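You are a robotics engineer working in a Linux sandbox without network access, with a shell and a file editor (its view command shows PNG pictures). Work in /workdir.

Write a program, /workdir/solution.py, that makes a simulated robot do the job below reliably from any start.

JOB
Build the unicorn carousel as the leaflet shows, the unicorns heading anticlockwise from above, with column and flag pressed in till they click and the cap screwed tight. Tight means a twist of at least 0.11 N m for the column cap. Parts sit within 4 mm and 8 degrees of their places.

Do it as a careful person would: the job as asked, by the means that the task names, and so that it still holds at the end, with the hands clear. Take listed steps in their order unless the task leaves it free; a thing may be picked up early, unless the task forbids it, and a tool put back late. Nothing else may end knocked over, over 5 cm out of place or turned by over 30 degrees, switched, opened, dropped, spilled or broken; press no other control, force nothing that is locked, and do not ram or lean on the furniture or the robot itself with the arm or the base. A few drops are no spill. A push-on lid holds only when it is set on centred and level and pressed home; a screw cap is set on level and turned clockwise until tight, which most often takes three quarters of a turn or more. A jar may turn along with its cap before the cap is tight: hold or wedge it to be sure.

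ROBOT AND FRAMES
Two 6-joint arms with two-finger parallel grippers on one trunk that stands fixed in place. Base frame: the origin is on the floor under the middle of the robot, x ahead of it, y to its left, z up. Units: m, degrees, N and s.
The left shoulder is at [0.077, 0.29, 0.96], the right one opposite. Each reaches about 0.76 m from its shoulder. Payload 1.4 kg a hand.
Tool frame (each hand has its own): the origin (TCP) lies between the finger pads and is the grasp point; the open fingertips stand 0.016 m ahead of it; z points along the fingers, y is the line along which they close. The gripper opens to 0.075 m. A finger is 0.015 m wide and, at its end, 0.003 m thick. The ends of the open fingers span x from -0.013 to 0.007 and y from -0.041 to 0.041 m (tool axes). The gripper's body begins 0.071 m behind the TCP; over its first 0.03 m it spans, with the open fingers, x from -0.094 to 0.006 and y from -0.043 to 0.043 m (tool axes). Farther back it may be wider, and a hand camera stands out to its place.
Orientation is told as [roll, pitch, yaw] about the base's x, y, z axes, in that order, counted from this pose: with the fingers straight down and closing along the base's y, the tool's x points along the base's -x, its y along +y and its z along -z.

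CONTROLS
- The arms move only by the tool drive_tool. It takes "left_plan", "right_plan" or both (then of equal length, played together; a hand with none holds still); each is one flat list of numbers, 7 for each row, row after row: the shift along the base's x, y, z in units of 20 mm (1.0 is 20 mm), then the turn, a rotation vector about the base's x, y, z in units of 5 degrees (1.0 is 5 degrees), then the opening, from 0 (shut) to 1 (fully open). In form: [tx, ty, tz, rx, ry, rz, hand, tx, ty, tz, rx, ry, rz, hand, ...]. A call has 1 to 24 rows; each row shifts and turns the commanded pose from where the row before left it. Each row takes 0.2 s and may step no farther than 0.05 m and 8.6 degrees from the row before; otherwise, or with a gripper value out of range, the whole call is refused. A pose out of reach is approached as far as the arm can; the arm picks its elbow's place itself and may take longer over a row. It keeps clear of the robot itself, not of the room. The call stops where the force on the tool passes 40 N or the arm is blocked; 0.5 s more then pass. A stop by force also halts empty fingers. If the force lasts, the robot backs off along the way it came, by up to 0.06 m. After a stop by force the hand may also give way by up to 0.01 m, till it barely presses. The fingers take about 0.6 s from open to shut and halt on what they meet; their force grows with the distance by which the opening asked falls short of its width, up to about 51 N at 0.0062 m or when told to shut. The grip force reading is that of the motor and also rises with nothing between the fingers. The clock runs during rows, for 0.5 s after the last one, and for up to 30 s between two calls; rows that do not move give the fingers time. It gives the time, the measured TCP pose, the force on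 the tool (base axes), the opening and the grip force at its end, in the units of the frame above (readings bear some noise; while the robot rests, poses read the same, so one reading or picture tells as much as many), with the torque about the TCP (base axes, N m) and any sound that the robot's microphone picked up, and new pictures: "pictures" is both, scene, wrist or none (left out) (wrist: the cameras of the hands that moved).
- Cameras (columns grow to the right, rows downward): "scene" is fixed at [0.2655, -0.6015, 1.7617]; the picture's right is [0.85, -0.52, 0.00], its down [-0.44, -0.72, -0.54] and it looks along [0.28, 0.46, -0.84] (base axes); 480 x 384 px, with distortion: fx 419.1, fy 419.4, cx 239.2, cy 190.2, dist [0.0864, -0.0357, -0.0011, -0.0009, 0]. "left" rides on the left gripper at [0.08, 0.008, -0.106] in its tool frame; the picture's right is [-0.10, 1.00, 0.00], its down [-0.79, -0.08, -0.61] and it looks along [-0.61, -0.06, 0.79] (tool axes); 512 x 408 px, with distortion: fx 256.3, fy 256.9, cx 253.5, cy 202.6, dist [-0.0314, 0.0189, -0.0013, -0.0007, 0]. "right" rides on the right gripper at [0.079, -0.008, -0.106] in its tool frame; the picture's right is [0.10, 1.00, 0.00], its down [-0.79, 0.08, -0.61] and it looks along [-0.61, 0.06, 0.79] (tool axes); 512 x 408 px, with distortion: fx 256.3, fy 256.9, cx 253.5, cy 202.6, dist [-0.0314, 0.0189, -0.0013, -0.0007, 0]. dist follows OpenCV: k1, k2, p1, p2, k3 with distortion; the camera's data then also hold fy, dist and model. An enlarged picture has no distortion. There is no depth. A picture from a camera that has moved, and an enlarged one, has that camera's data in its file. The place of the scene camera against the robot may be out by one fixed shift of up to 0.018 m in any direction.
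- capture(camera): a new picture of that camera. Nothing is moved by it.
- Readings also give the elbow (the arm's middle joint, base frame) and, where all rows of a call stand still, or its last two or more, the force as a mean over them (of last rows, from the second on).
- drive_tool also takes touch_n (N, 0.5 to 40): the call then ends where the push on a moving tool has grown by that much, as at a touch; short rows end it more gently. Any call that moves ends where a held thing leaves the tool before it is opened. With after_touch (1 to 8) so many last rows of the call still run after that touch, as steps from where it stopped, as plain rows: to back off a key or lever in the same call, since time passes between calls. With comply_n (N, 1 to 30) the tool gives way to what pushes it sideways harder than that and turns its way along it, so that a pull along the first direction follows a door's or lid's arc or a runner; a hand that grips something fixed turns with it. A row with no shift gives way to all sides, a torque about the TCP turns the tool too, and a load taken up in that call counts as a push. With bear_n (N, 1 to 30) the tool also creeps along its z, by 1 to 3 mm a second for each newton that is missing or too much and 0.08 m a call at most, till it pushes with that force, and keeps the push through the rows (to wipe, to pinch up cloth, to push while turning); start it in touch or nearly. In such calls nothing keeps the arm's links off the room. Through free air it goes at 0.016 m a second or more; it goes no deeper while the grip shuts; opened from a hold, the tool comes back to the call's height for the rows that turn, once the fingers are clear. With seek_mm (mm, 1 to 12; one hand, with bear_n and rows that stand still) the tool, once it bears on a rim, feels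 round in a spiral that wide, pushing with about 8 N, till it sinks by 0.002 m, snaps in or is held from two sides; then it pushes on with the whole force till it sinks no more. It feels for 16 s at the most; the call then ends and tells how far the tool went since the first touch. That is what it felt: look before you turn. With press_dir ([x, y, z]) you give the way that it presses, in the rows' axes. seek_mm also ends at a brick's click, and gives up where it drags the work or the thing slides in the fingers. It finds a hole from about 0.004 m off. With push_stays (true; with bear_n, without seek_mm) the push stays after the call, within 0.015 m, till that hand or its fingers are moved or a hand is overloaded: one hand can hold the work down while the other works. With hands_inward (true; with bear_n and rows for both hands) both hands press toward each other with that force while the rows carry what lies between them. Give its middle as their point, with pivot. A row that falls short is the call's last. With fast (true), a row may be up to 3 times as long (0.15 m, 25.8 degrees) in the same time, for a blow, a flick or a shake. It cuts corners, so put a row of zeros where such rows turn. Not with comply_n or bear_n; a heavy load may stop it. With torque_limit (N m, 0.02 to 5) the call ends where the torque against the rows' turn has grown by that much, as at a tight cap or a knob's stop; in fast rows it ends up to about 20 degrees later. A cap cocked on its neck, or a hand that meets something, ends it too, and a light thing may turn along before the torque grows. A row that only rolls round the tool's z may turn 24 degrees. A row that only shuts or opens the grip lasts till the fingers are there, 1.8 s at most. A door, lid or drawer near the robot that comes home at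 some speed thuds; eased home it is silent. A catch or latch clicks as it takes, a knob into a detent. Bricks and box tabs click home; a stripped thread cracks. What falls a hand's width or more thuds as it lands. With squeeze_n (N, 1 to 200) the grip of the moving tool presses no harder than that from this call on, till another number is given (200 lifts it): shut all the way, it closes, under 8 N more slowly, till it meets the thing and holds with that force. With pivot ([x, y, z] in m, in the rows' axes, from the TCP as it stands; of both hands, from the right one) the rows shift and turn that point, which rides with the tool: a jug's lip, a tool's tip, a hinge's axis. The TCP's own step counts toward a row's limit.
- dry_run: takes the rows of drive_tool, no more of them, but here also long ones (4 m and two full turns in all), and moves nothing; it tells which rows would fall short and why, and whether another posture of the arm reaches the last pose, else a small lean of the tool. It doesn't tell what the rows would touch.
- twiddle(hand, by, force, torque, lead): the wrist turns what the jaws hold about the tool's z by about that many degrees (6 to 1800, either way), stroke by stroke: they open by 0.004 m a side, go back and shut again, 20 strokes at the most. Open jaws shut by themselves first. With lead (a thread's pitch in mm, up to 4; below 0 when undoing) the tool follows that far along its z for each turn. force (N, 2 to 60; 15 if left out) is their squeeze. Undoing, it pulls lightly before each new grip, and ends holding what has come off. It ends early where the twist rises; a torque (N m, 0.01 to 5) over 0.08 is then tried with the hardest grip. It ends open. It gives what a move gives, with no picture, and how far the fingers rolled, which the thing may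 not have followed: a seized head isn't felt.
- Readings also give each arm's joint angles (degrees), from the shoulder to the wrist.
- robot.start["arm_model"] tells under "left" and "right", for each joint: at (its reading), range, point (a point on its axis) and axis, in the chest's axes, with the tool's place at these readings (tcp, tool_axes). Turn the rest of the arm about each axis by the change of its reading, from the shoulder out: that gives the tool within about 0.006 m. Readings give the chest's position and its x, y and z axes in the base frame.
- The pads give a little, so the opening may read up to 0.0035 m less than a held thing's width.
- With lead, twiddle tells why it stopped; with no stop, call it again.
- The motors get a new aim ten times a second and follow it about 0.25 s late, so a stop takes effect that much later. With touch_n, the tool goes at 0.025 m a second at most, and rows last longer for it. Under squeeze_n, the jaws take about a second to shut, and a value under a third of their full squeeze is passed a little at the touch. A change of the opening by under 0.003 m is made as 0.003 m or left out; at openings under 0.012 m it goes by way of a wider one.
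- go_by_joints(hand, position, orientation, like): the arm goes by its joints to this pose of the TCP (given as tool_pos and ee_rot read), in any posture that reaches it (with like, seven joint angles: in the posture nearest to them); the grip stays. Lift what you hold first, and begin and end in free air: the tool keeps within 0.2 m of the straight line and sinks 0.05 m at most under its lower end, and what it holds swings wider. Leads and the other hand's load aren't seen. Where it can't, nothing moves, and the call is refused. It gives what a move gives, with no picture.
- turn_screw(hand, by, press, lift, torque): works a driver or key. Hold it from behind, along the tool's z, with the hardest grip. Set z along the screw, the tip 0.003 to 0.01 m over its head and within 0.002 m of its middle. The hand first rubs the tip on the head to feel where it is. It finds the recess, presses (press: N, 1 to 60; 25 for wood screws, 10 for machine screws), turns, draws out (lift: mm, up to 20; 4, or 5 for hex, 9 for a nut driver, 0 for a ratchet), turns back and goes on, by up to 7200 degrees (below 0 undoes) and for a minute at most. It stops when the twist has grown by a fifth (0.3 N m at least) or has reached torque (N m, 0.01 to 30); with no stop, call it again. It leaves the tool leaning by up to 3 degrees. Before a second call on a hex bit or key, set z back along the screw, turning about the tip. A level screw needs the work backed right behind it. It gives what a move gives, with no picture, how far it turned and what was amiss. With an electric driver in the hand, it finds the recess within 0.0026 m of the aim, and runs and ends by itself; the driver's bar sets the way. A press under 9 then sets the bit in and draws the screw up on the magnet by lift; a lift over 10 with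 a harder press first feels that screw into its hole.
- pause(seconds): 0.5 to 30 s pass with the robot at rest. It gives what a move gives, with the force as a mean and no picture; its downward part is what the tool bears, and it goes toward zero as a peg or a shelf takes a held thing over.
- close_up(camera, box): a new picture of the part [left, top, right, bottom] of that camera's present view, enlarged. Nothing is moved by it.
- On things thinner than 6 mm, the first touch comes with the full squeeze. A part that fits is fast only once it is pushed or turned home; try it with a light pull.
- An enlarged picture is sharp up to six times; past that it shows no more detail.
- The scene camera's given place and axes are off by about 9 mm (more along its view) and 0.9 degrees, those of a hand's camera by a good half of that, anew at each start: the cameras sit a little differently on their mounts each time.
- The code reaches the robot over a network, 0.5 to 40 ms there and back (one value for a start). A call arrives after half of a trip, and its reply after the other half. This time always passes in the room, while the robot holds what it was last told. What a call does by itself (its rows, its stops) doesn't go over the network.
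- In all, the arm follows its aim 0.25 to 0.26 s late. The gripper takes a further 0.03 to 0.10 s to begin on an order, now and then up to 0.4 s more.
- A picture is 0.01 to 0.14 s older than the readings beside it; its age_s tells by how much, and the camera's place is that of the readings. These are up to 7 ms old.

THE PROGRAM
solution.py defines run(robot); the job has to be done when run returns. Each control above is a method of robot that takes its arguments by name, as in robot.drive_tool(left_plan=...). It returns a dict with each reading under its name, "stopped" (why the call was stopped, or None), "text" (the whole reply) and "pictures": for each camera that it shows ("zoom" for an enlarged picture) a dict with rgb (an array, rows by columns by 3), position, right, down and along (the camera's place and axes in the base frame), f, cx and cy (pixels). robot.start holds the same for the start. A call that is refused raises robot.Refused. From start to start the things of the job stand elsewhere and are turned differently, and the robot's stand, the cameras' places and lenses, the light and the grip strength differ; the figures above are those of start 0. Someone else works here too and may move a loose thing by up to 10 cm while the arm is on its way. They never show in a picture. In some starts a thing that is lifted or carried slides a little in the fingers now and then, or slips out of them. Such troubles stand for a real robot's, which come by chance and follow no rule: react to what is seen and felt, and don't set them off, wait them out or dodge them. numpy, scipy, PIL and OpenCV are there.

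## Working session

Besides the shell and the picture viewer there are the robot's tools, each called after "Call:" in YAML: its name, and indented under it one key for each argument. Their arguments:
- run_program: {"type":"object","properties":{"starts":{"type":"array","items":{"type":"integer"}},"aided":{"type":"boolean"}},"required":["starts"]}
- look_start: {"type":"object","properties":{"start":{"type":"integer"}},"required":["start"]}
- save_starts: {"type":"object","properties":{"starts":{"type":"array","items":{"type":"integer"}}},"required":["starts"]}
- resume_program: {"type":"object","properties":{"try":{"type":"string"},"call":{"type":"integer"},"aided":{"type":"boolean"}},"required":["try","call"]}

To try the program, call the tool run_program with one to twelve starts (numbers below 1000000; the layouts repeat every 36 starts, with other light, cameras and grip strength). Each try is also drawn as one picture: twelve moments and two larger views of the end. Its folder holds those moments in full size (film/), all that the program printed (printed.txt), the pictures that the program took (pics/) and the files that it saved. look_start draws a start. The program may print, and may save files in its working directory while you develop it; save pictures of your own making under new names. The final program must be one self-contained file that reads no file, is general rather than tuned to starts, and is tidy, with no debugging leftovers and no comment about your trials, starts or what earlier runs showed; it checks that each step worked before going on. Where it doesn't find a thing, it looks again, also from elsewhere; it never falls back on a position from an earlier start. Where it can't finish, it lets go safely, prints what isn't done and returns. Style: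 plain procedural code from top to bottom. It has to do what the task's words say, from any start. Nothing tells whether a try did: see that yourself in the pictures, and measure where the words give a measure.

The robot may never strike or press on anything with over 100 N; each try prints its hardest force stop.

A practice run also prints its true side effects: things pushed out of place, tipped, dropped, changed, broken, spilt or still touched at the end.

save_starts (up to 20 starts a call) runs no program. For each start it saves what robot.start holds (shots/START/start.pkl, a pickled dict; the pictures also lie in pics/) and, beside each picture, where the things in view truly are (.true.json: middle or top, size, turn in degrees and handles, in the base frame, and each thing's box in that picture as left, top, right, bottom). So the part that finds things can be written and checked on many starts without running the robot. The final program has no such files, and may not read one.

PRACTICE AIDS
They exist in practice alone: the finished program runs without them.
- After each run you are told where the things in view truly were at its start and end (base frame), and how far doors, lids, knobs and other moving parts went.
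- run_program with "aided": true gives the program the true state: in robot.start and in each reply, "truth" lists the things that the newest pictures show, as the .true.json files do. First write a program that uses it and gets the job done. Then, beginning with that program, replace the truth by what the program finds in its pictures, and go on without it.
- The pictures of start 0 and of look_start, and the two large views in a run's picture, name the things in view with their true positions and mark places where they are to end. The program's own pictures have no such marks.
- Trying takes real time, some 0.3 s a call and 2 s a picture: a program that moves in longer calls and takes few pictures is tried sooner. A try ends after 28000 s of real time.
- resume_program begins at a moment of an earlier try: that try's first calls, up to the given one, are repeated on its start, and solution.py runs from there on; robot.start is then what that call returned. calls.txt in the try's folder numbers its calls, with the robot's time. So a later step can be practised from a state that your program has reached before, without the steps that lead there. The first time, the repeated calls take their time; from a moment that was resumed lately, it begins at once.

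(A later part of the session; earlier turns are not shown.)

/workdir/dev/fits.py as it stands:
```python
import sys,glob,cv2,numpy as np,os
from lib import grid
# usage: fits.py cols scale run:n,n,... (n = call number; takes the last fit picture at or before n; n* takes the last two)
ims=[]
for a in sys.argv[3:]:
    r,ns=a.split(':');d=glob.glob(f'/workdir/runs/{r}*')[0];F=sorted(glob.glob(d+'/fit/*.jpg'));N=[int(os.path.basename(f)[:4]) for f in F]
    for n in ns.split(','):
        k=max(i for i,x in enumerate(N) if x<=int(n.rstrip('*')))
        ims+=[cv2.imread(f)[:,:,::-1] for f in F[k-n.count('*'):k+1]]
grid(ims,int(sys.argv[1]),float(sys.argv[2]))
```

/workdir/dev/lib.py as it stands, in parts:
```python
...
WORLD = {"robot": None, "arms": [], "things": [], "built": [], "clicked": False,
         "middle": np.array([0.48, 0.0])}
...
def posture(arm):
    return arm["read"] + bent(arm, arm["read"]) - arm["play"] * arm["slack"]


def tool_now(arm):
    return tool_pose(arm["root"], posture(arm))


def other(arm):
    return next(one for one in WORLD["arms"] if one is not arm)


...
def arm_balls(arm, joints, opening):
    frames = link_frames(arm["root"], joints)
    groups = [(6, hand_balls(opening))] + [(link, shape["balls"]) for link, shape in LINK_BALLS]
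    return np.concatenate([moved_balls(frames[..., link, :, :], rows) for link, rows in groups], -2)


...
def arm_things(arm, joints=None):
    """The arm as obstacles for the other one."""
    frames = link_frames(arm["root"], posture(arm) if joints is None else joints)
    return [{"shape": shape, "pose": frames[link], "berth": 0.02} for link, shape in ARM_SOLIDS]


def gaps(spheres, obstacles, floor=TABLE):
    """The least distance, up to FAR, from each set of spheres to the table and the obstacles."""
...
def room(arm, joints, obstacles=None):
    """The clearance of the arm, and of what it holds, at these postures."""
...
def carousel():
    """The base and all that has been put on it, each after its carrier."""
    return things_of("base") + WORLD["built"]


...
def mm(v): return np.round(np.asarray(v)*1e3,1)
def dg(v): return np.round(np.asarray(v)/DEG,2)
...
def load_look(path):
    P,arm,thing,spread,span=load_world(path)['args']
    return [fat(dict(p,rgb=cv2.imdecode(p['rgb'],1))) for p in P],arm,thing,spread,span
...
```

View /tmp/a.png

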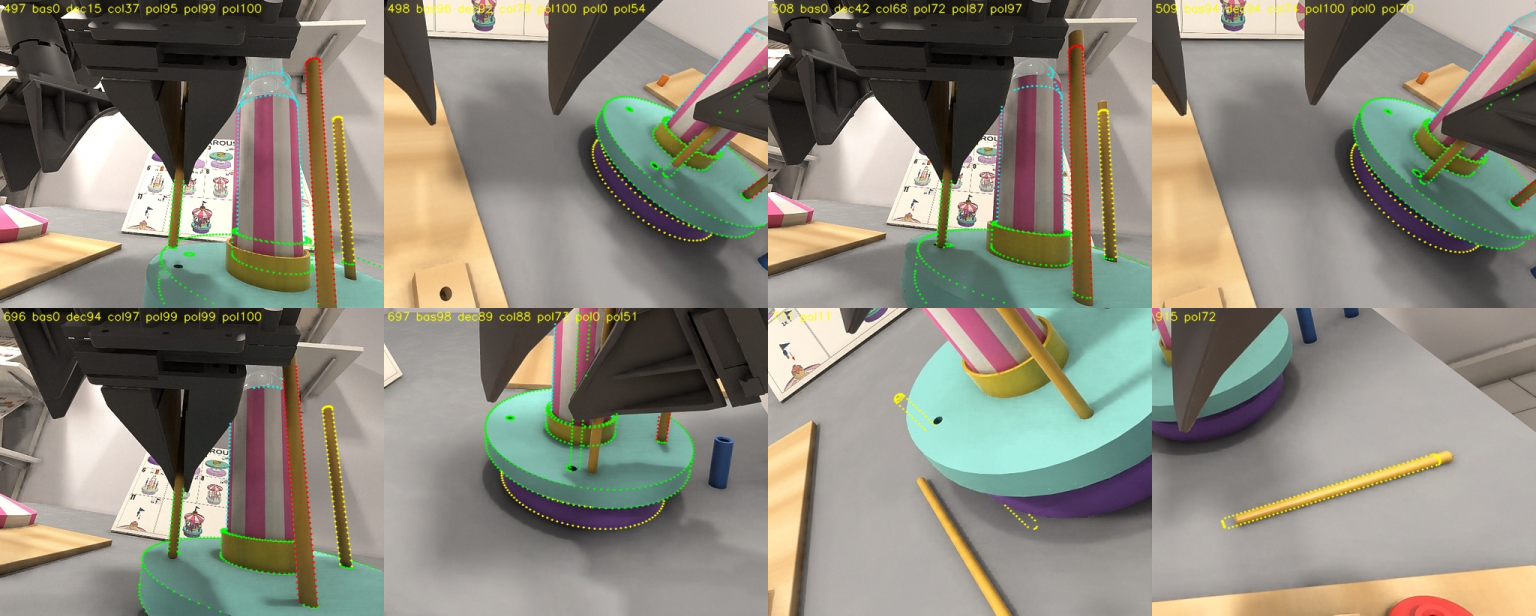

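```bash
cd /workdir; ./lg 065_start8 "saved|poles|gap|aim|settled|plunge" 190 496 512; ./lg 065_start8 "saved|poles|gap|aim|settled|plunge" 190 676 698; ./lg 065_start8 "saved|poles|gap|aim|settled|plunge" 190 480 487
```

```text
[496|972] watch seen 1.00 1.00 across 1.00 [-40.4 229.1 141.3]
[496|972] right [ 47.28  47.83  88.11 -10.42  37.61  24.62]
[498|972]   axle 0.51 0.28 [274 347] base [1.2 2.3 0.9][-0.19 -0.01 -0.  ] cam [-0.7 -3.3  0.6][-0.51  0.37 -0.25] deck [ 0.35 -1.18]
[498|972]   axle 0.47 0.26 [271 342] base [1.2 2.  0.8][-0.15  0.02 -0.  ] cam [-0.7 -2.4 -0.3][-0.22  0.49 -0.21] deck [-0.24 -1.04]
[498|972]   axle 0.44 0.38 [280 363] base [ 7.4  0.5 -1. ][-0.15  0.11  0.  ] cam [-0.9 -1.5  1.1][-0.47  0.4  -0.27] deck [ 0.84 -0.72]
[498|972]   axle 0.30 0.31 [263 330] base [1.5 2.4 0.3][-0.26  0.05  0.  ] cam [-0.2 -1.5  0.9][-0.37  0.56 -0.14] deck [-1.33 -2.03]
[498|972]   axle 0.29 0.89 [276 346] base [13.4 -7.8  6.3][-0.06 -0.16  0.  ] cam [ 1.3 -3.8 -0.3][-0.06  0.83  0.1 ] deck [ 0.59 -0.98]
[498|972] look pole [1.   0.54] [37 41] [ 0.3  1.  -0.8][-0.03 -0.77 -0.01]
[502|978]   axle 0.51 0.86 [264 364] base [-7.8  5.2 -1.2][-0.33 -0.51  0.  ] cam [-1.5  0.2 -2.3][ 0.21 -0.78 -0.32] deck [ 1.28 -0.51]
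[502|978] look pole [1.   0.59] [38 51] [ 0.5  0.  -0.1][-0.1   0.06 -0.  ]
[506|982]   axle 0.48 0.88 [271 348] base [-6.8  4.9 -0.5][-0.39 -0.46  0.  ] cam [-0.8 -0.7 -2.4][ 0.13 -0.7  -0.21] deck [ 1.13 -0.5 ]
[506|982] look pole [0.97 0.64] [39 45] [ 0.8  0.1 -0.1][ 0.05 -0.98  0.01]
[509|985]   axle 0.49 0.82 [277 347] base [-6.8  4.7 -1.2][-0.4  -0.47  0.  ] cam [-0.9 -1.2 -3.3][ 0.17 -0.71 -0.25] deck [ 1.01 -0.57]
[509|985]   axle 0.55 0.80 [283 337] base [-0.5  1.7 -0.9][0.08 0.01 0.  ] cam [ 3.7 -3.7 -4.2][-0.1  -0.04  0.54] deck [-0.22 -0.3 ]
[509|985] look pole [0.97 0.7 ] [35 43] [-0.6 -0.1  0.1][ 0.08 -0.26  0.01]
[512|987]   axle 0.48 0.83 [274 354] base [-6.7  5.2 -0.1][-0.4  -0.47  0.  ] cam [-0.8 -0.8 -2.2][ 0.15 -0.68 -0.22] deck [ 1.14 -0.41]
[512|987]   axle 0.53 0.78 [285 346] base [-0.7  2.  -0.2][ 0.07 -0.02  0.  ] cam [ 3.3 -3.3 -3.6][-0.15 -0.23  0.45] deck [ 0.01 -0.43]
[512|987] look pole [0.97 0.68] [33 38] [0.8 0.2 0. ][ 0.13 -0.13  0.  ]
[679|1212]   axle 0.20 0.83 [380 416] base [-4.2 -0.8 -4.6][ 0.02 -0.27 -0.  ] cam [ 2.5 -6.6 -5. ][-0.08 -1.03  0.2 ] deck [ 1.18 -0.58]
[679|1212]   axle 0.23 0.21 [388 406] base [ 1.5 -0.8  0.3][ 0.01  0.12 -0.  ] cam [-0.8  0.7  1.6][ 0.08 -0.09 -0.12] deck [-1.11  0.13]
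[679|1212]   axle 0.28 0.73 [411 418] base [-13.9  11.7  -2.4][-0.14 -0.13 -0.01] cam [ 0.4  3.9 -1. ][0.15 0.36 0.37] deck [-0.43  0.56]
[679|1212]   axle 0.24 0.25 [387 408] base [ 1.1 -2.4  1.5][ 0.11  0.14 -0.  ] cam [-0.7 -0.   0.3][ 0.06 -0.07 -0.15] deck [-0.96  1.09]
[679|1212]   axle 0.26 0.77 [411 420] base [-14.3  11.1  -2.9][-0.05 -0.07 -0.  ] cam [-0.5  3.  -2.3][0.17 0.02 0.07] deck [0.26 0.27]
[679|1212]   axle 0.26 0.80 [413 421] base [-14.9  11.2  -2. ][-0.02 -0.03 -0.  ] cam [-0.5  3.  -1.5][0.17 0.1  0.06] deck [0.22 0.41]
[679|1212]   axle 0.26 0.77 [412 421] base [-15.2  11.4  -2. ][-0.01 -0.02 -0.  ] cam [-0.8  3.3 -1.9][0.16 0.04 0.  ] deck [0.21 0.3 ]
[679|1212]   spin found -4 [119. 118. 110.  -0.]
[683|1230] watch seen 1.00 1.00 across 1.00 [-27.  259.8 163. ]
[683|1230] right [47.61 48.59 84.79 -4.2  39.57 29.32]
[685|1230]   axle 0.83 0.89 [259 392] base [ 2.  -5.1  0.5][ 0.01  0.06 -0.  ] cam [0.9 0.1 1.1][0.11 0.25 0.07] deck [-0.06  0.02]
[685|1230] look pole [0.97 0.45] [39 64] [ 0.8  0.3 -2.9][ 0.11  0.03 -0.  ]
[688|1232]   axle 0.83 0.88 [258 385] base [ 0.7 -0.3  0.6][-0.16 -0.03  0.  ] cam [0.7 0.1 1.2][0.1  0.14 0.08] deck [ 0.28 -0.1 ]
[688|1232] look pole [0.97 0.46] [39 68] [ 0.2  0.  -0. ][0.02 0.83 0.  ]
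[691|1235]   axle 0.86 0.89 [260 380] base [-0.2 -0.1  0.1][-0.18 -0.03  0.  ] cam [1.  0.1 0.6][0.08 0.17 0.07] deck [ 0.21 -0.07]
[691|1235] look pole [1.   0.46] [30 65] [ 0.9  0.1 -0. ][-0.05 -0.2   0.  ]
[692|1237] lower 0.8 4.6 [1.9 1.8 4.6][ 0.63 -0.63  0.07] [-0.4  -0.2   4.3  -0.08  0.09  0.04]
[694|1237]   axle 0.76 0.88 [262 352] base [-0.5  0.3  0.1][-0.33 -0.13 -0.  ] cam [ 1.   0.2 -1.4][-0.08  0.28  0.04] deck [-2.3  -4.93]
[694|1237] look pole [1.   0.46] [30 61] [-1.2 -0.1 -0. ][ 0.03 -0.38 -0.  ]
[694|1237] seat 0.8 [0.25 0.74 8.22]
[695|1240] lower 1.2 8.7 [3.1 4.3 8.4][ 1.04 -1.19 -0.01] [-3.8  -4.3   3.5   0.04  0.04 -0.04]
[697|1240]   axle 0.65 0.86 [279 351] base [-0.9  1.6 -0.1][-0.28 -0.13 -0.  ] cam [ 0.4  1.6 -1.5][-0.03  0.27  0.02] deck [-2.04 -4.55]
[697|1240] look pole [1.   0.51] [31 63] [-2.6 -0.4 -0.1][-0.28  1.25 -0.09]
[697|1240] seat 1.2 [-2.08  1.5   8.39]
[697|1240] MISHAP the pole does not go home
[698|1242] EVENT right ["right hand out of reach, approached as far as the arm can: row 1 (row 1: the arm can't take that pose from this posture; short by 0.0 m and 4.0 degrees)"]
[698|1243] MISHAP the right arm fell short
[480|938]   axle 0.86 0.95 [265 386] base [-0.1  0.2 -0.3][ 0.06  0.05 -0.  ] cam [-0.7  2.  -0.1][-0.01  0.11  0.14] deck [-0.1   0.02]
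[480|938] look pole [1.   0.98] [31 43] [ 0.1  0.1 -0. ][ 0.01 -0.02 -0.  ]
[481|941] lower 0.8 -0.2 [-0.5 -0.4 -0.2][0.01 0.08 0.01] [-0.3  -0.3   4.   -0.04  0.1   0.  ]
[483|941]   axle 0.89 0.94 [309 384] base [ 0.  -0.4 -0.2][ 0.01  0.14 -0.  ] cam [-0.3  1.8 -0.1][0.03 0.1  0.07] deck [-0.08  0.01]
[483|941] look pole [1.   0.97] [25 39] [-0.1 -0.   0. ][ 0.01  0.03 -0.  ]
[483|941] seat 0.8 [ 0.04  0.02 -0.12]
[487|945]   axle 0.90 0.93 [407 386] base [-0.1 -0.3  0.3][ 0.18 -0.07  0.  ] cam [-0.4  1.6  0.6][0.   0.19 0.05] deck [-0.22  0.18]
[487|945] look pole [0.98 0.97] [101  86] [ 0.2 -0.2  0.6][-0.16  0.06 -0.11]
[487|945] ON share 0.92 colours 0.96 of 0.96 [ 0.2 -0.2  0.6][-0.16  0.06 -0.11]
[487|945] choose pole 0.4 0.0
[487|945] PUT pole real 467
[487|945] plan pole right 0.4
```

```bash
cd /workdir; cat > dev/v1.py <<'E'
from lib import *
import lib,sys
for n in (483,498,502,685):
    P,arm,thing,spread,span=load_look(f'/workdir/runs/065_start8/looks/{n:04d}.pkl')
    o=other(arm);print(n,dg(posture(o)),o['slack'],dg(o['command']-o['read']),o['wrench'],mm(tool_now(o)[:3,3]),mm(P[1]['pose'][:3,3]),'room',mm(room(o,posture(o)[None])),mm(carousel()[0]['home'][:3,3]))
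    B=arm_balls(o,posture(o),o['width'])
    print('  ',[(t.get('kind','arm'),mm(gaps(B[None],[t],0))[0]) for t in WORLD['things']+arm_things(arm) if gaps(B[None],[t],0)[0]<.04])
E
./py v1.py; ./py fits.py 4 0.75 '065_start8:679*,502*'
```

```text
483 [-22.33  31.99  92.37  34.85   2.02 -20.05] [-1.    1.    0.42 -1.    1.   -1.  ] [-0.16  1.06  0.22 -0.73  0.5  -0.37] [-2.1   0.9   0.4   0.04  0.06 -0.03] [467.6 120.  860.3] [361.6 145.1 927.6] room [30.6] [538.7   7.9 740. ]
   [('stand', np.float64(30.6))]
498 [-3.75 66.52 32.62 70.24 23.08 14.92] [-1.  1. -1. -1.  1.  1.] [-0.17  1.95 -2.    1.09  0.81  1.04] [-10.9    0.9   -0.7    0.05  -0.03   0.09] [574.9 220.6 857.1] [490.9 290.3 924.1] room [31.4] [538.6   7.3 740. ]
   [('stand', np.float64(31.4))]
502 [-3.78 66.85 31.56 70.77 23.3  15.34] [-1.    1.   -1.   -0.65  1.    0.98] [-0.14  1.62 -0.95  0.55  0.59  0.62] [-10.5    0.5   -0.4    0.04  -0.02   0.05] [576.  219.9 859.1] [492.1 290.5 925.3] room [31.5] [552.   -0.5 740. ]
   [('stand', np.float64(31.5))]
685 [-4.44 39.9  71.36 44.73 26.19 46.03] [-1.  1. -1. -1.  1.  1.] [-0.24  0.93  0.22 -1.57  0.7   0.59] [-5.7   1.3  -0.4   0.03  0.1   0.1 ] [566.7 224.6 907.2] [502.3 328.2 946.2] room [29.6] [537.   10.7 740. ]
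   [('stand', np.float64(29.6)), ('arm', np.float64(33.7))]
```

View /tmp/a.png

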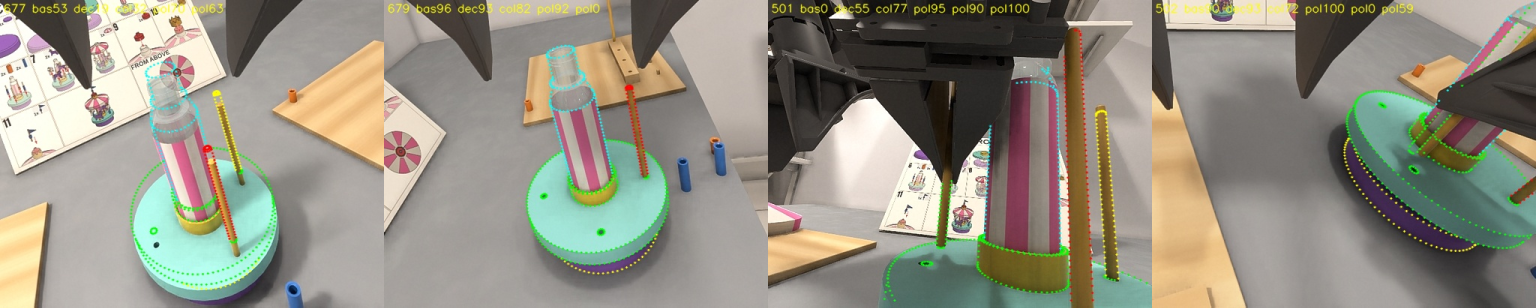

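```bash
cd /workdir; wc -l src/*; cat build.py; ls runs | tail -20
```

```text
   108 src/10_poses.py
   116 src/20_arm.py
   183 src/30_motion.py
   110 src/40_shapes.py
   157 src/45_parts.py
   164 src/50_room.py
   305 src/60_vision.py
   157 src/65_views.py
   334 src/70_search.py
   275 src/75_plans.py
   527 src/80_handling.py
   246 src/85_turning.py
   278 src/90_steps.py
    43 src/99_run.py
  3003 total
#!/usr/bin/env python3
import sys,glob,re
arg=sys.argv[1] if len(sys.argv)>1 else ''
parts=[open(f).read().rstrip('\n') for f in sorted(glob.glob('/workdir/src/[0-9]*.py'))]
text='\n\n\n'.join(parts)+'\n'
if arg=='final':
    text=''.join(l for l in text.splitlines(True) if not l.rstrip().endswith('#D'))
else:
    text+='\n'+open('/workdir/dev/debug.py').read()
    open('/workdir/dev/lib.py','w').write(text)
    if arg=='lib': sys.exit()
    if arg: text+='\n'+open(arg).read()
compile(text,'solution.py','exec')
open('/workdir/solution.py','w').write(text)
058_start1
058_start2
058_start3
059_start5
060_start5
061_start5
062_start5
063_start1
063_start2
063_start5
063_start6
064_start6
064_start7
064_start8
064_start9
065_start10
065_start4
065_start7
065_start8
066_start4
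```

```bash
cd /workdir; cat src/80_handling.py
```

```text
# ------------------------------------------------------------------------------- handling parts

ROUGH = gauge_for(1.2, 2)


def approach(arm, tool, opening, squeeze):
    """Bring the open hand to a short way from a pose among things, and give that place."""
    ready = way_out(arm, tool, opening, WORLD["things"])
    if ready is None:
        raise Trouble(f"no room for the {arm['side']} hand")
    set_jaws(arm, opening, squeeze_n=squeeze)
    travel(arm, solve_joints(arm["root"], ready))
    return ready


def draw_back(arm, obstacles):
    away = way_out(arm, tool_now(arm), arm["opening"], obstacles)
    glide(arm, shift(z=0.03) @ tool_now(arm) if away is None else away)


def grip(thing, plan):
    """Go to a part, check in a picture that it is still there, and grip it."""
    arm, before = plan["arm"], thing["pose"]
    park(other(arm))
    ready = approach(arm, before @ plan["hold"], plan["opening"], HOLDS[thing["kind"]][3])
    picture = snap(arm, middle_of(thing), thing["shape"]["radius"] + 0.02)
    share = refine(thing, [picture], [before], 5 * MM, (2.5, 3))
    colours = colour_share([picture], thing)
    lay_down(thing, [picture])
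    say("take", thing["kind"], arm["side"], f"share {share:.2f} colours {colours:.2f}", md(difference(thing["pose"], before)))  #D
    if share < 0.45 or colours < 0.15 or share + colours < 0.8:
        thing.update(pose=before, sure=False)
        raise Trouble(f"the {thing['kind']} is not where it was")
    tool = thing["pose"] @ plan["hold"]
    ready = shift(*(tool - before @ plan["hold"])[:3, 3]) @ ready
    if abs(carry(inv(ready), tool_now(arm)[:3, 3])[1]) > 1.5 * MM:
        glide(arm, ready)
    glide(arm, tool)
    settle(arm, tool, np.zeros(3), ROUGH, 2)
    set_jaws(arm, 0)
    if thing["kind"] in UNICORNS and arm["width"] < 11 * MM:
        say("  squashed", mm(arm["width"]))  #D
        set_jaws(arm, plan["opening"], squeeze_n=1)       # squashed foam would not go on its pole
        set_jaws(arm, 0)
    say("  width", mm(arm["width"]), WORLD["reply"][arm["side"] + "_gripper_force"], md(difference(tool_now(arm), tool)))  #D
    arm.update(held=thing, grip=inv(plan["hold"]), taken=(thing["pose"], plan["hold"]))
    check_grip(arm)
    return arm


def take(thing, plan):
    arm = grip(thing, plan)
    glide(arm, shift(z=LIFT) @ thing["pose"] @ plan["hold"])
    check_grip(arm)


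def holds_well(arm):
    width = HOLDS[arm["held"]["kind"]][0]
    return 0.8 * width - 2.5 < arm["width"] / MM < width + 2


def check_grip(arm):
    if not holds_well(arm):
        raise Trouble(f"the hand is not holding the {arm['held']['kind']} properly")


def let_go(arm, thing):
    """Open the hand and draw it back from a thing."""
    width = max(HOLDS[thing["kind"]][0] * MM, arm["width"])
    arm["held"], thing["squash"] = None, np.eye(4)
    openings = np.minimum(width + np.array([14, 10, 6]) * MM, JAW)
    free = gaps(moved_balls(tool_now(arm), hand_balls(openings)), all_but(thing))
    set_jaws(arm, openings[np.argmax(np.minimum(free, 2.5 * MM))])
    draw_back(arm, WORLD["things"])


def set_down(arm, target):
    """Lay the held part on the table."""
    thing, tool = arm["held"], target @ inv(arm["grip"])
    travel(arm, solve_joints(arm["root"], shift(z=LIFT) @ tool))
    check_grip(arm)
    glide(arm, shift(z=-2 * MM) @ tool, learn=False)
    thing["pose"] = target
    let_go(arm, thing)


def shove(thing):
    """Push or rake a part that cannot be gripped where it lies."""
    arm, start, end, sink = plan_shove(thing)
    park(other(arm))
    approach(arm, start, 0.0, 10)
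    glide(arm, start)
    settle(arm, start, 14 * MM * UP, ROUGH, 2)
    follow(arm, line(arm, shift(z=-sink) @ start, end), 0.005, False)
    thing["pose"] = shift(*0.6 * (end - start)[:2, 3]) @ thing["pose"]
    draw_back(arm, all_but(thing))
    set_jaws(arm, 0.04)


def rearrange(thing, goal):
    """Set a part down in one of the goal's poses; if it cannot be taken, give it a push."""
    plan = plan_transfer(thing, goal)
    if plan:
        take(thing, plan)
        set_down(plan["arm"], plan["target"])
    else:
        shove(thing)


def stand_up(unicorn):
    """Take a unicorn that lies on its side by its chest and tail, and set it on its feet."""
    kind, places = unicorn["kind"], free_places(unicorn, 4000)
    unicorn["kind"] = "fallen unicorn"
    try:
        plan = fetch(unicorn, anywhere(places[lean(places) < DEG]))
        set_down(plan["arm"], plan["target"])
    except Trouble:
        free_hands()
        raise
    finally:
        unicorn["kind"] = kind


def fetch(thing, goal):
    """Take a part so that it can go to its goal; if need be, lay it down better first."""
    for _ in range(5):
        plan = plan_transfer(thing, goal)
        if plan:
            take(thing, plan)
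            return plan
        if thing["kind"] in UNICORNS and lean(thing["pose"]) > 45 * DEG:
            stand_up(thing)
        else:
            rearrange(thing, stopover(thing, goal))
        locate(thing)
    raise Trouble(f"the {thing['kind']} cannot be taken")


def carousel():
    """The base and all that has been put on it, each after its carrier."""
    return things_of("base") + WORLD["built"]


def attach(thing, job):
    yaw = bearing((inv(job["carrier"]["pose"] @ job["seat"]) @ thing["pose"])[:3, 0])
    thing.update(carrier=job["carrier"], placed=True, sure=True, lean=np.eye(4),
                 seat=job["seat"] @ turn(Z, yaw * (job["kind"] != "pole")))
    WORLD["built"].append(thing)
    ride(carousel()[:-1])


def ride(fitted=()):
    """Put the models of the carousel's parts on their seats, except those that were just fitted."""
    for thing in carousel()[1:]:
        if not any(thing is one for one in fitted):
            thing["pose"] = thing["carrier"]["pose"] @ thing["seat"] @ thing["lean"]


def spin_model(angle):
    deck = things_of("deck")[0]
    deck.update(seat=deck["seat"] @ turn(Z, angle), pose=deck["pose"] @ turn(Z, angle))
    ride([deck])


def find_poles(pictures, span):
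    """Find how far the deck has spun, up to span degrees, and how each pole leans in its hole.

    A pole is taken to stand as before unless the pictures clearly say otherwise.
    """
    deck = things_of("deck")[0]
    spins = np.arange(-span, span + 1)
    tilts = lattice(*[np.linspace(-5, 5, 17) * DEG] * 2)
    tilts = tilts[norm(tilts, axis=1) < 5.1 * DEG]
    leans = shift(z=6 * MM) @ turn(X, tilts[:, 0]) @ turn(Y, tilts[:, 1]) @ shift(z=-6 * MM)
    totals, poles = -1.5 * np.minimum(abs(spins), 3), []
    for hole in np.array(HOLES) * MM:
        foot = deck["pose"] @ shift(*hole)
        moves = shift(*(carry(deck["pose"] @ turn(Z, spins * DEG), np.r_[hole, 0]) - foot[:3, 3]).T)
        standing_in = [pole for pole in riders(deck, "pole") if norm(pole["seat"][:2, 3] - hole) < MM]
        for picture in pictures if not standing_in else ():
            totals += rod_scores(picture, {"shape": SHAPES["hole"], "pose": foot}, moves)
        for pole in standing_in:
            options = np.r_[leans, pole["lean"][None]]
            motions = moves[:, None] @ deck["pose"] @ pole["seat"] @ options @ inv(pole["pose"])
            scores = sum(rod_scores(picture, one, motions) for picture in pictures
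                         for one in [pole] + riders(pole, *STRAWS))
            change = norm(difference(options, pole["lean"])[:, 3:], axis=1) / DEG
            scores -= 2 * change + 2 * np.minimum(change, 1)
            totals += scores.max(1)
            poles.append((pole, options[scores.argmax(1)]))
    for pole, best in poles:
        pole["lean"] = best[totals.argmax()]
    if abs(spins[totals.argmax()]) > 1.5: say("  spin found", spins[totals.argmax()], np.round(np.sort(totals)[[-1, -2, -5, 0]]))  #D
    spin_model(spins[totals.argmax()] * DEG)


def rod_scores(picture, thing, motions):
    """How much of a round thing's outline, filled with its colour, shows after each motion."""
    local, _, normals = (drawn if thing["shape"]["paint"] else projected)(picture, thing)
    maps, poses = edge_maps(picture), motions @ thing["pose"]

    def indices(points):
        spots = np.round(pixels(picture, carry(poses, points))).astype(int) + SLIDE
        x, y = np.moveaxis(spots.clip(0, np.array(maps.shape[:0:-1]) - 1), -1, 0)
        return y, x

    edges = maps[(directions(normals), *indices(local))]
    if not thing["shape"]["paint"]:
        return edges.sum(-1)
    colour = np.pad(coloured(picture, thing["shape"]["paint"][0][0], 0.1)
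                    * uncovered(picture, picture["loads"], False), SLIDE)
    return np.sum((0.25 + edges) * colour[indices(local * UP)], -1)


def riders(carrier, *kinds):
    return [thing for thing in carousel()[1:] if thing["carrier"] is carrier and thing["kind"] in kinds]


def scene_for(thing, point):
    """The middle and radius of what has to be seen while a part's mouth is at a point."""
    base = carousel()[0]["pose"]
    if thing["kind"] == "canopy":
        return carry(base, 0.11 * UP), 0.14
    if things_of("canopy")[0]["placed"]:
        return carry(base, 0.195 * UP), 0.075
    return point + 0.35 * (carry(base, 0.04 * UP) - point), 0.1


def watch(arm, thing, point, sweep):
    """Bring the other hand's camera to where it sees a point from another side than this one's.

    The canopy hides its place, so it is watched from low down, with all of the carousel.
    """
    watcher, (centre, radius) = other(arm), scene_for(thing, point)
    obstacles = WORLD["things"] + [one for joints in [*sweep, None] for one in arm_things(arm, joints)]
    around = np.vstack([carry(one["pose"], one["shape"]["corners"]) for one in carousel() + [thing]])
    around = RANDOM.choice(around[norm(around - centre, axis=1) < max(radius, 0.09)], 40)
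    if thing["kind"] == "canopy":
        point, elevation, aims = centre, 0.2, [(0.09, (0.25, 0.45), (0, 30))] * 2
    else:
        elevation, aims = 0.5, [(size, (0.17, 0.38), (10, 65)) for size in (0.04, 0.07)]
    postures = np.vstack([viewpoints(watcher, point, *one, obstacles) for one in aims])
    blinds = [] if thing["kind"] == "canopy" else all_but(thing)
    heights = (0.002, -0.02, -0.05) if thing["kind"] in STRAWS + UNICORNS else (0.002,)
    rings = point + np.vstack([circle(0.008, height, 8) for height in heights])
    mouth = sightlines(watcher, postures, rings, blinds)[0].mean(1)
    rest = sightlines(watcher, postures, around, [])[0].mean(1)
    ways = carry(tool_pose(watcher["root"], postures), watcher["mount"][:3, 3]) - point
    own = carry(tool_now(arm), arm["mount"][:3, 3]) - point
    across = abs(np.sin(bearing(ways) - bearing(own)))
    costs = (-3 * mouth - 4 * rest - 2.5 * across + 3 * norm(ways, axis=1)
             + 1.5 * abs(unit(ways)[:, 2] - elevation) + 0.1 * effort(watcher, postures))
    i = go_to_one(watcher, postures, costs)
    say("watch", f"seen {mouth[i]:.2f} {rest[i]:.2f} across {across[i]:.2f}", mm(ways[i]))  #D


def carousel_beliefs(parts, home, doubt):
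    """That the base is within doubt mm of its home and that the other parts are on their seats."""
    return [near(parts[0], (doubt, doubt, 1.5), (0.3, 0.3, 0.1), home)] + [
        near(one, *LOOSENESS.get(one["kind"], (0.25, 0.5)), one["seat"] @ one["lean"], one["carrier"])
        for one in parts[1:]]


def find_axle(pictures):
    """Fit the parts on the carousel's axis and give them.

    The last picture finds them. Then the first one's camera is taken to be right, so that all
    comes out in its arm's own frame. If no outlines fit, their colours have to be in place.
    """
    axle = [one for one in carousel() if one["kind"] in ANCHORS]
    base, camera, home = axle[0], pictures[-1]["pose"], axle[0]["home"]
    base["pose"] = home
    ride()
    best = (0.5, [one["pose"] for one in axle + pictures], home)
    for attempt, doubt in enumerate((8, 0, 12, 0, 16, 20, 24)):
        jitter = RANDOM.normal(0, attempt > 1, 6) * np.r_[[2 * MM] * 3, DEG, DEG, 0]
        base["pose"], pictures[-1]["pose"] = nudged(home, jitter), camera
        ride()
        fit(pictures[-1:], [(axle, doubt * MM)], carousel_beliefs(axle, home, max(doubt / 2 - 1, 3)))
        fit(pictures, [(axle, 5 * MM * (doubt > 0))], carousel_beliefs(axle, home, max(doubt / 4 - 1, 1))
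            + [near(picture, 2, 0.4) for picture in pictures[1:]])
        say("  axle", f"{share_of(axle, 0):.2f} {share_of(axle, -1):.2f}", sum(one["points"] for one in axle), "base", md(difference(base["pose"], home)), "cam", md(difference(pictures[-1]["pose"], camera)), "deck", dg(difference(axle[1]["pose"], base["pose"])[3:5]) if axle[1:] else "")  #D
        if share_of(axle) > best[0]:
            shown = doubt > 12 or share_of(axle[:2], 0) > 0.5
            best = (share_of(axle), [one["pose"] for one in axle + pictures],
                    shift(*base["pose"][:2, 3], TABLE) if shown else home)
        if best[0] > 0.7 - 0.03 * attempt:
            break
    for one, pose in zip(axle + pictures, best[1]):
        one["pose"] = pose
    base["home"] = best[2]
    ride(axle)
    if best[0] <= 0.5: say("  colours", *[f"{colour_share(pictures, one):.2f}" for one in axle])  #D
    if best[0] <= 0.5 and max(colour_share(pictures, one) for one in axle[:2]) < 0.6:
        raise Trouble("the carousel is not as it was")
    return axle


def look(arm, point, spread=(1, 1), span=9):
    """Fit the carousel and the held part, which may be off by spread, in both hands' pictures.

    The deck may have spun by span degrees.
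    """
    thing = arm["held"]
    pictures = [snap(one, *scene_for(thing, point)) for one in (arm, other(arm))]
    looked(pictures, arm, thing, spread, span)  #D
    study(pictures, thing, spread, span)
    check_grip(arm)
    if share_of([thing]) < 0.5:
        find_in_hand(arm, pictures)
    arm["grip"] = inv(tool_now(arm)) @ thing["pose"]


def find_in_hand(arm, pictures):
    """Find the held part anew; it may have slid or swung between the pads."""
    thing, pads = arm["held"], tool_now(arm) @ shift(z=8 * MM)
    before, old = thing["pose"], share_of([thing])
    guesses = [pads @ turn(Y, swing * DEG) @ inv(pads) @ before for swing in (0, -7, 7, -15, 15, -25, 25)]
    share = refine(thing, pictures, guesses, 0.012, (6, 6))
    say("in hand", f"{old:.2f} -> {share:.2f}", md(difference(thing["pose"], before)))  #D
    if share < max(old + 0.12, 0.5):
        thing["pose"] = before
        if old < 0.3:
            raise Trouble(f"the {thing['kind']} is not to be seen in the hand")


def study(pictures, thing, spread, span):
    cameras = [near(picture, 2, 0.4) for picture in pictures[1:]]
    group = find_axle(pictures)
    base, decks = group[0], group[1:2]
    poles = []
    if decks and not things_of("canopy")[0]["placed"]:
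        find_poles(pictures, span)
        poles = riders(decks[0], "pole")
        straws = [one for pole in poles for one in riders(pole, *STRAWS)]
        group = group + poles + straws
    searches, beliefs = [(group, 0)], carousel_beliefs(group, base["home"], 1) + cameras
    if thing:
        was = thing["pose"]  #D
        searches.append(([thing], 2.5 * spread[0] * MM))
        beliefs.append(near(thing, *spread))
    fit(pictures, searches, beliefs)
    for deck in decks:
        spin = bearing((inv(base["pose"] @ deck["seat"]) @ deck["pose"])[:3, 0])
        deck["seat"] = deck["seat"] @ turn(Z, spin)
    for pole in poles:
        axis = (inv(pole["carrier"]["pose"] @ pole["seat"]) @ pole["pose"])[:3, 2]
        pole["lean"] = standing(6 * MM * UP, axis, (1, 0, 0)) @ shift(z=-6 * MM)
    ride(group)
    if thing: say("look", thing["kind"], thing["match"], thing["points"], md(difference(thing["pose"], was)))  #D
    if poles: say("  poles", *[f"{share_of([p]):.2f}{dg(difference(p['lean'], np.eye(4))[3:5]).round(1)}" for p in poles])  #D


def target_for(job, thing, height):
    """Where a held part has to be at this height in its carrier's frame.

    Round parts keep their yaw. A leaning pole is met at its top and then stood upright.
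    """
    carrier, way = job["carrier"], FITS[job["kind"]]
    place = job["seat"] @ shift(z=(height + way.mouth - way.seated) * MM)
    pose = carrier["pose"] @ inv(carrier["lean"]) @ place
    if height > way.meets - 10:
        pose[:3, 3] = (carrier["pose"] @ place)[:3, 3]
    yaw = 0.0 if "unicorn" in job["kind"] else bearing((inv(pose) @ thing["pose"])[:3, 0])
    return pose @ turn(Z, yaw) @ shift(z=-way.mouth * MM)


def mouth_of(thing, pose=None):
    return carry(thing["pose"] if pose is None else pose, FITS[thing["kind"]].mouth * MM * UP)


def bring(arm, job):
    """Carry the held part to above its place, and the other hand to where it can watch."""
    thing, goal = arm["held"], goal_for(job)
    park(other(arm))
    options = ways_to_put(arm, job["kind"], inv(arm["grip"])[None], np.zeros(1), goal, all_but(thing))
    if not options:
        raise Trouble(f"the {job['kind']} cannot be put on with this grip")
    tool = goal["poses"][options[0][1]] @ inv(arm["grip"])
    sweep = upward(arm, tool[None], np.linspace(goal["rise"], 0, 3))[0]
    travel(arm, sweep[0])
    check_grip(arm)
    watch(arm, thing, mouth_of(thing, target_for(job, thing, FITS[job["kind"]].meets)), sweep)


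def aim(arm, job, aside=(0, 0)):
    """Bring the held part's mouth to just above its carrier's, or to a place aside from that.

    Its last way down is to be made by the shoulder alone, whose arc is allowed for. Gives how far
    from the carrier's axis that arc will pass, as far as the pictures tell.
    """
    thing, way = arm["held"], FITS[job["kind"]]
    for attempt in range(6):
        target, point = target_for(job, thing, way.meets - 1), mouth_of(thing, arm["grip"])
        joints = solve_joints(arm["root"], shift(*aside) @ target @ inv(arm["grip"]))
        if np.isnan(joints).any():
            raise Trouble(f"the place of the {job['kind']} is out of reach")
        frames = link_frames(arm["root"], joints)
        arc = jacobian(frames, carry(frames[6], point))[:3, 1]
        gauge = gauge_for((0.62, 0.62, 1.3), (1, 1, 3 if job["kind"] in UNICORNS else 20),
                          arc[:2] / arc[2])
        joints[1] += 3.5 * MM / arc[2]
        goal = tool_pose(arm["root"], joints)
        error = difference(goal @ shift(*point), tool_now(arm) @ shift(*point))
        say("aim", attempt, md(error))  #D
        if attempt == 5 or attempt and abs(gauge @ error).max() < 1.2 + 0.15 * attempt:
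            return aside - error[:2] + error[2] * arc[:2] / arc[2]
        if norm(error[:3]) > 6 * MM:
            glide(arm, shift(z=2 * MM) @ goal)
        settle(arm, goal, point, gauge, 5)
        say("  settled", md(difference(goal @ shift(*point), tool_now(arm) @ shift(*point))))  #D
        look(arm, mouth_of(thing, target))


def offset_of(job, thing, height):
    """Where a part's mouth is, in mm, from where it ought to be at a height."""
    target = target_for(job, thing, height)
    return (mouth_of(thing) - mouth_of(thing, target)) @ target[:3, :3] / MM


def is_engaged(job, thing):
    offset = offset_of(job, thing, FITS[job["kind"]].meets)
    return offset[2] < -2.6 and norm(offset[:2]) < 4.2


def engage(arm, job):
    """Get the held part started on its carrier. If it stops on the chamfer, it is steered in.

    After a miss, the next aim allows for how the part drifted on its way down.
    """
    thing, meets, drift = arm["held"], FITS[job["kind"]].meets, np.zeros(2)
    for _ in range(6):
        aimed = aim(arm, job, -drift)
        for depth in (4, 6, 7):
            (plunge if depth < 7 else lower)(arm, job, meets - depth)
            look(arm, mouth_of(thing), (1, 2))
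            offset = offset_of(job, thing, meets)
            if depth < 7:
                landed = (mouth_of(thing) - mouth_of(thing, target_for(job, thing, meets - 1)))[:2]
            say("engage", offset, *(["aimed", radial(arm, aimed), "landed", radial(arm, landed)] if depth < 7 else []))  #D
            if is_engaged(job, thing):
                return
            if norm(offset[:2]) > 2.2 or (depth > 4 and offset[2] > -0.8):
                break
        drift += 0.6 * (np.clip(landed - aimed, -1.5 * MM, 1.5 * MM) - drift)
        glide(arm, shift(z=(7 - offset[2]) * MM) @ tool_now(arm))
        look(arm, mouth_of(thing), (2, 3))
    raise Trouble(f"the {job['kind']} does not go on")


def height_of(job, thing):
    """How high a part is in its carrier's frame, in mm."""
    return carry(inv(job["carrier"]["pose"]), thing["pose"][:3, 3])[2] / MM


def plunge(arm, job, height):
    """Lower the held part to a height in its carrier's mouth with the shoulder alone."""
    thing, way = arm["held"], np.array([0, 1, 0, 0, 0, 0])
    for _ in range(3):
        joints, reach = posture(arm), norm((thing["pose"][:3, 3] - arm["root"][:3, 3])[:2])
        angle = (height_of(job, thing) - height) * MM / reach
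        drive(arm, [np.where(way, command_for(arm, joints + way * angle * part, way), arm["command"])
                    for part in (0, 0.3, 0.55, 0.8, 1)])
        say("plunge", f"{height_of(job, arm['held']) - FITS[job['kind']].meets:.1f}", dg(posture(arm) - joints), arm["wrench"])  #D
        if height_of(job, thing) < FITS[job["kind"]].meets + 1.2:
            return
        learn_lag(arm, way)


def lower(arm, job, height, force=0.0):
    """Slide the held part down to a height on its carrier, leaning on it with a force."""
    thing = arm["held"]
    target = target_for(job, thing, height)
    start, end = tool_now(arm), target @ inv(arm["grip"])
    step = difference(end, start)
    count = int(norm(step[:3]) / (5 * MM)) + 3
    path = solve_joints(arm["root"], np.array([nudged(start, step * part)
                                               for part in np.linspace(0, 1, count + 1)]))
    if leeway(path).min() < -3.5 * DEG:
        raise Trouble("the way down is out of reach")
    rows = [command_for(arm, joints, way) for joints, way in zip(path[1:], ways_along(path))]
    give = give_for(arm, path[-1], mouth_of(thing, arm["grip"]), -target[:3, 2])
    drive(arm, [row + give * min(0.3 * k, force, 1) for k, row in enumerate(rows)]
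          + [rows[-1] + give * force])
    say("lower", force, f"{height_of(job, thing) - height:.1f}", md(difference(thing["pose"], target)), arm["wrench"])  #D


def thread(arm, job):
    """Draw a straw or a unicorn a little way down its pole, so that the pole stands upright.

    It is to slide the rest of the way by itself; pushed, it would bind and tip the deck.
    """
    thing, height = arm["held"], FITS[job["kind"]].released
    lower(arm, job, height)
    for _ in range(3):
        look(arm, mouth_of(thing), (1, 2))
        offset = offset_of(job, thing, height)
        say("thread", offset)  #D
        if norm(offset[:2]) < 1.3:
            break
        settle(arm, target_for(job, thing, height + offset[2]) @ inv(arm["grip"]),
               mouth_of(thing, arm["grip"]), gauge_for((0.7, 0.7, 4), 1.5), 2)


def press(arm, point, force):
    """Press down with a point of the tool for a moment. A stop of the arm only ends that."""
    rest, give = arm["command"], give_for(arm, posture(arm), point, -force * UP)
    try:
        drive(arm, [rest + give * part for part in (0.2, 0.5, 0.8, 1, 1, 1, 1, 0.7, 0.4, 0.15, 0)])
    except Stopped:
        pass
    say("press", force, dg(give), WORLD["clicked"], arm["wrench"])  #D


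def seat(arm, job):
    """Push the held part home; the column and the flag have to click."""
    thing, way, clicks = arm["held"], FITS[job["kind"]], job["kind"] in CLICKING
    for force in way.forces:
        lower(arm, job, way.released, 1.5 if clicks else force)
        if clicks and not WORLD["clicked"]:
            press(arm, mouth_of(thing, arm["grip"]), force - 1.5)
        look(arm, mouth_of(thing), (2, 3))
        offset = offset_of(job, thing, way.released)
        say("seat", force, offset)  #D
        if WORLD["clicked"] if clicks else offset[2] < 2.5:
            return
    raise Trouble(f"the {job['kind']} does not go home")
```

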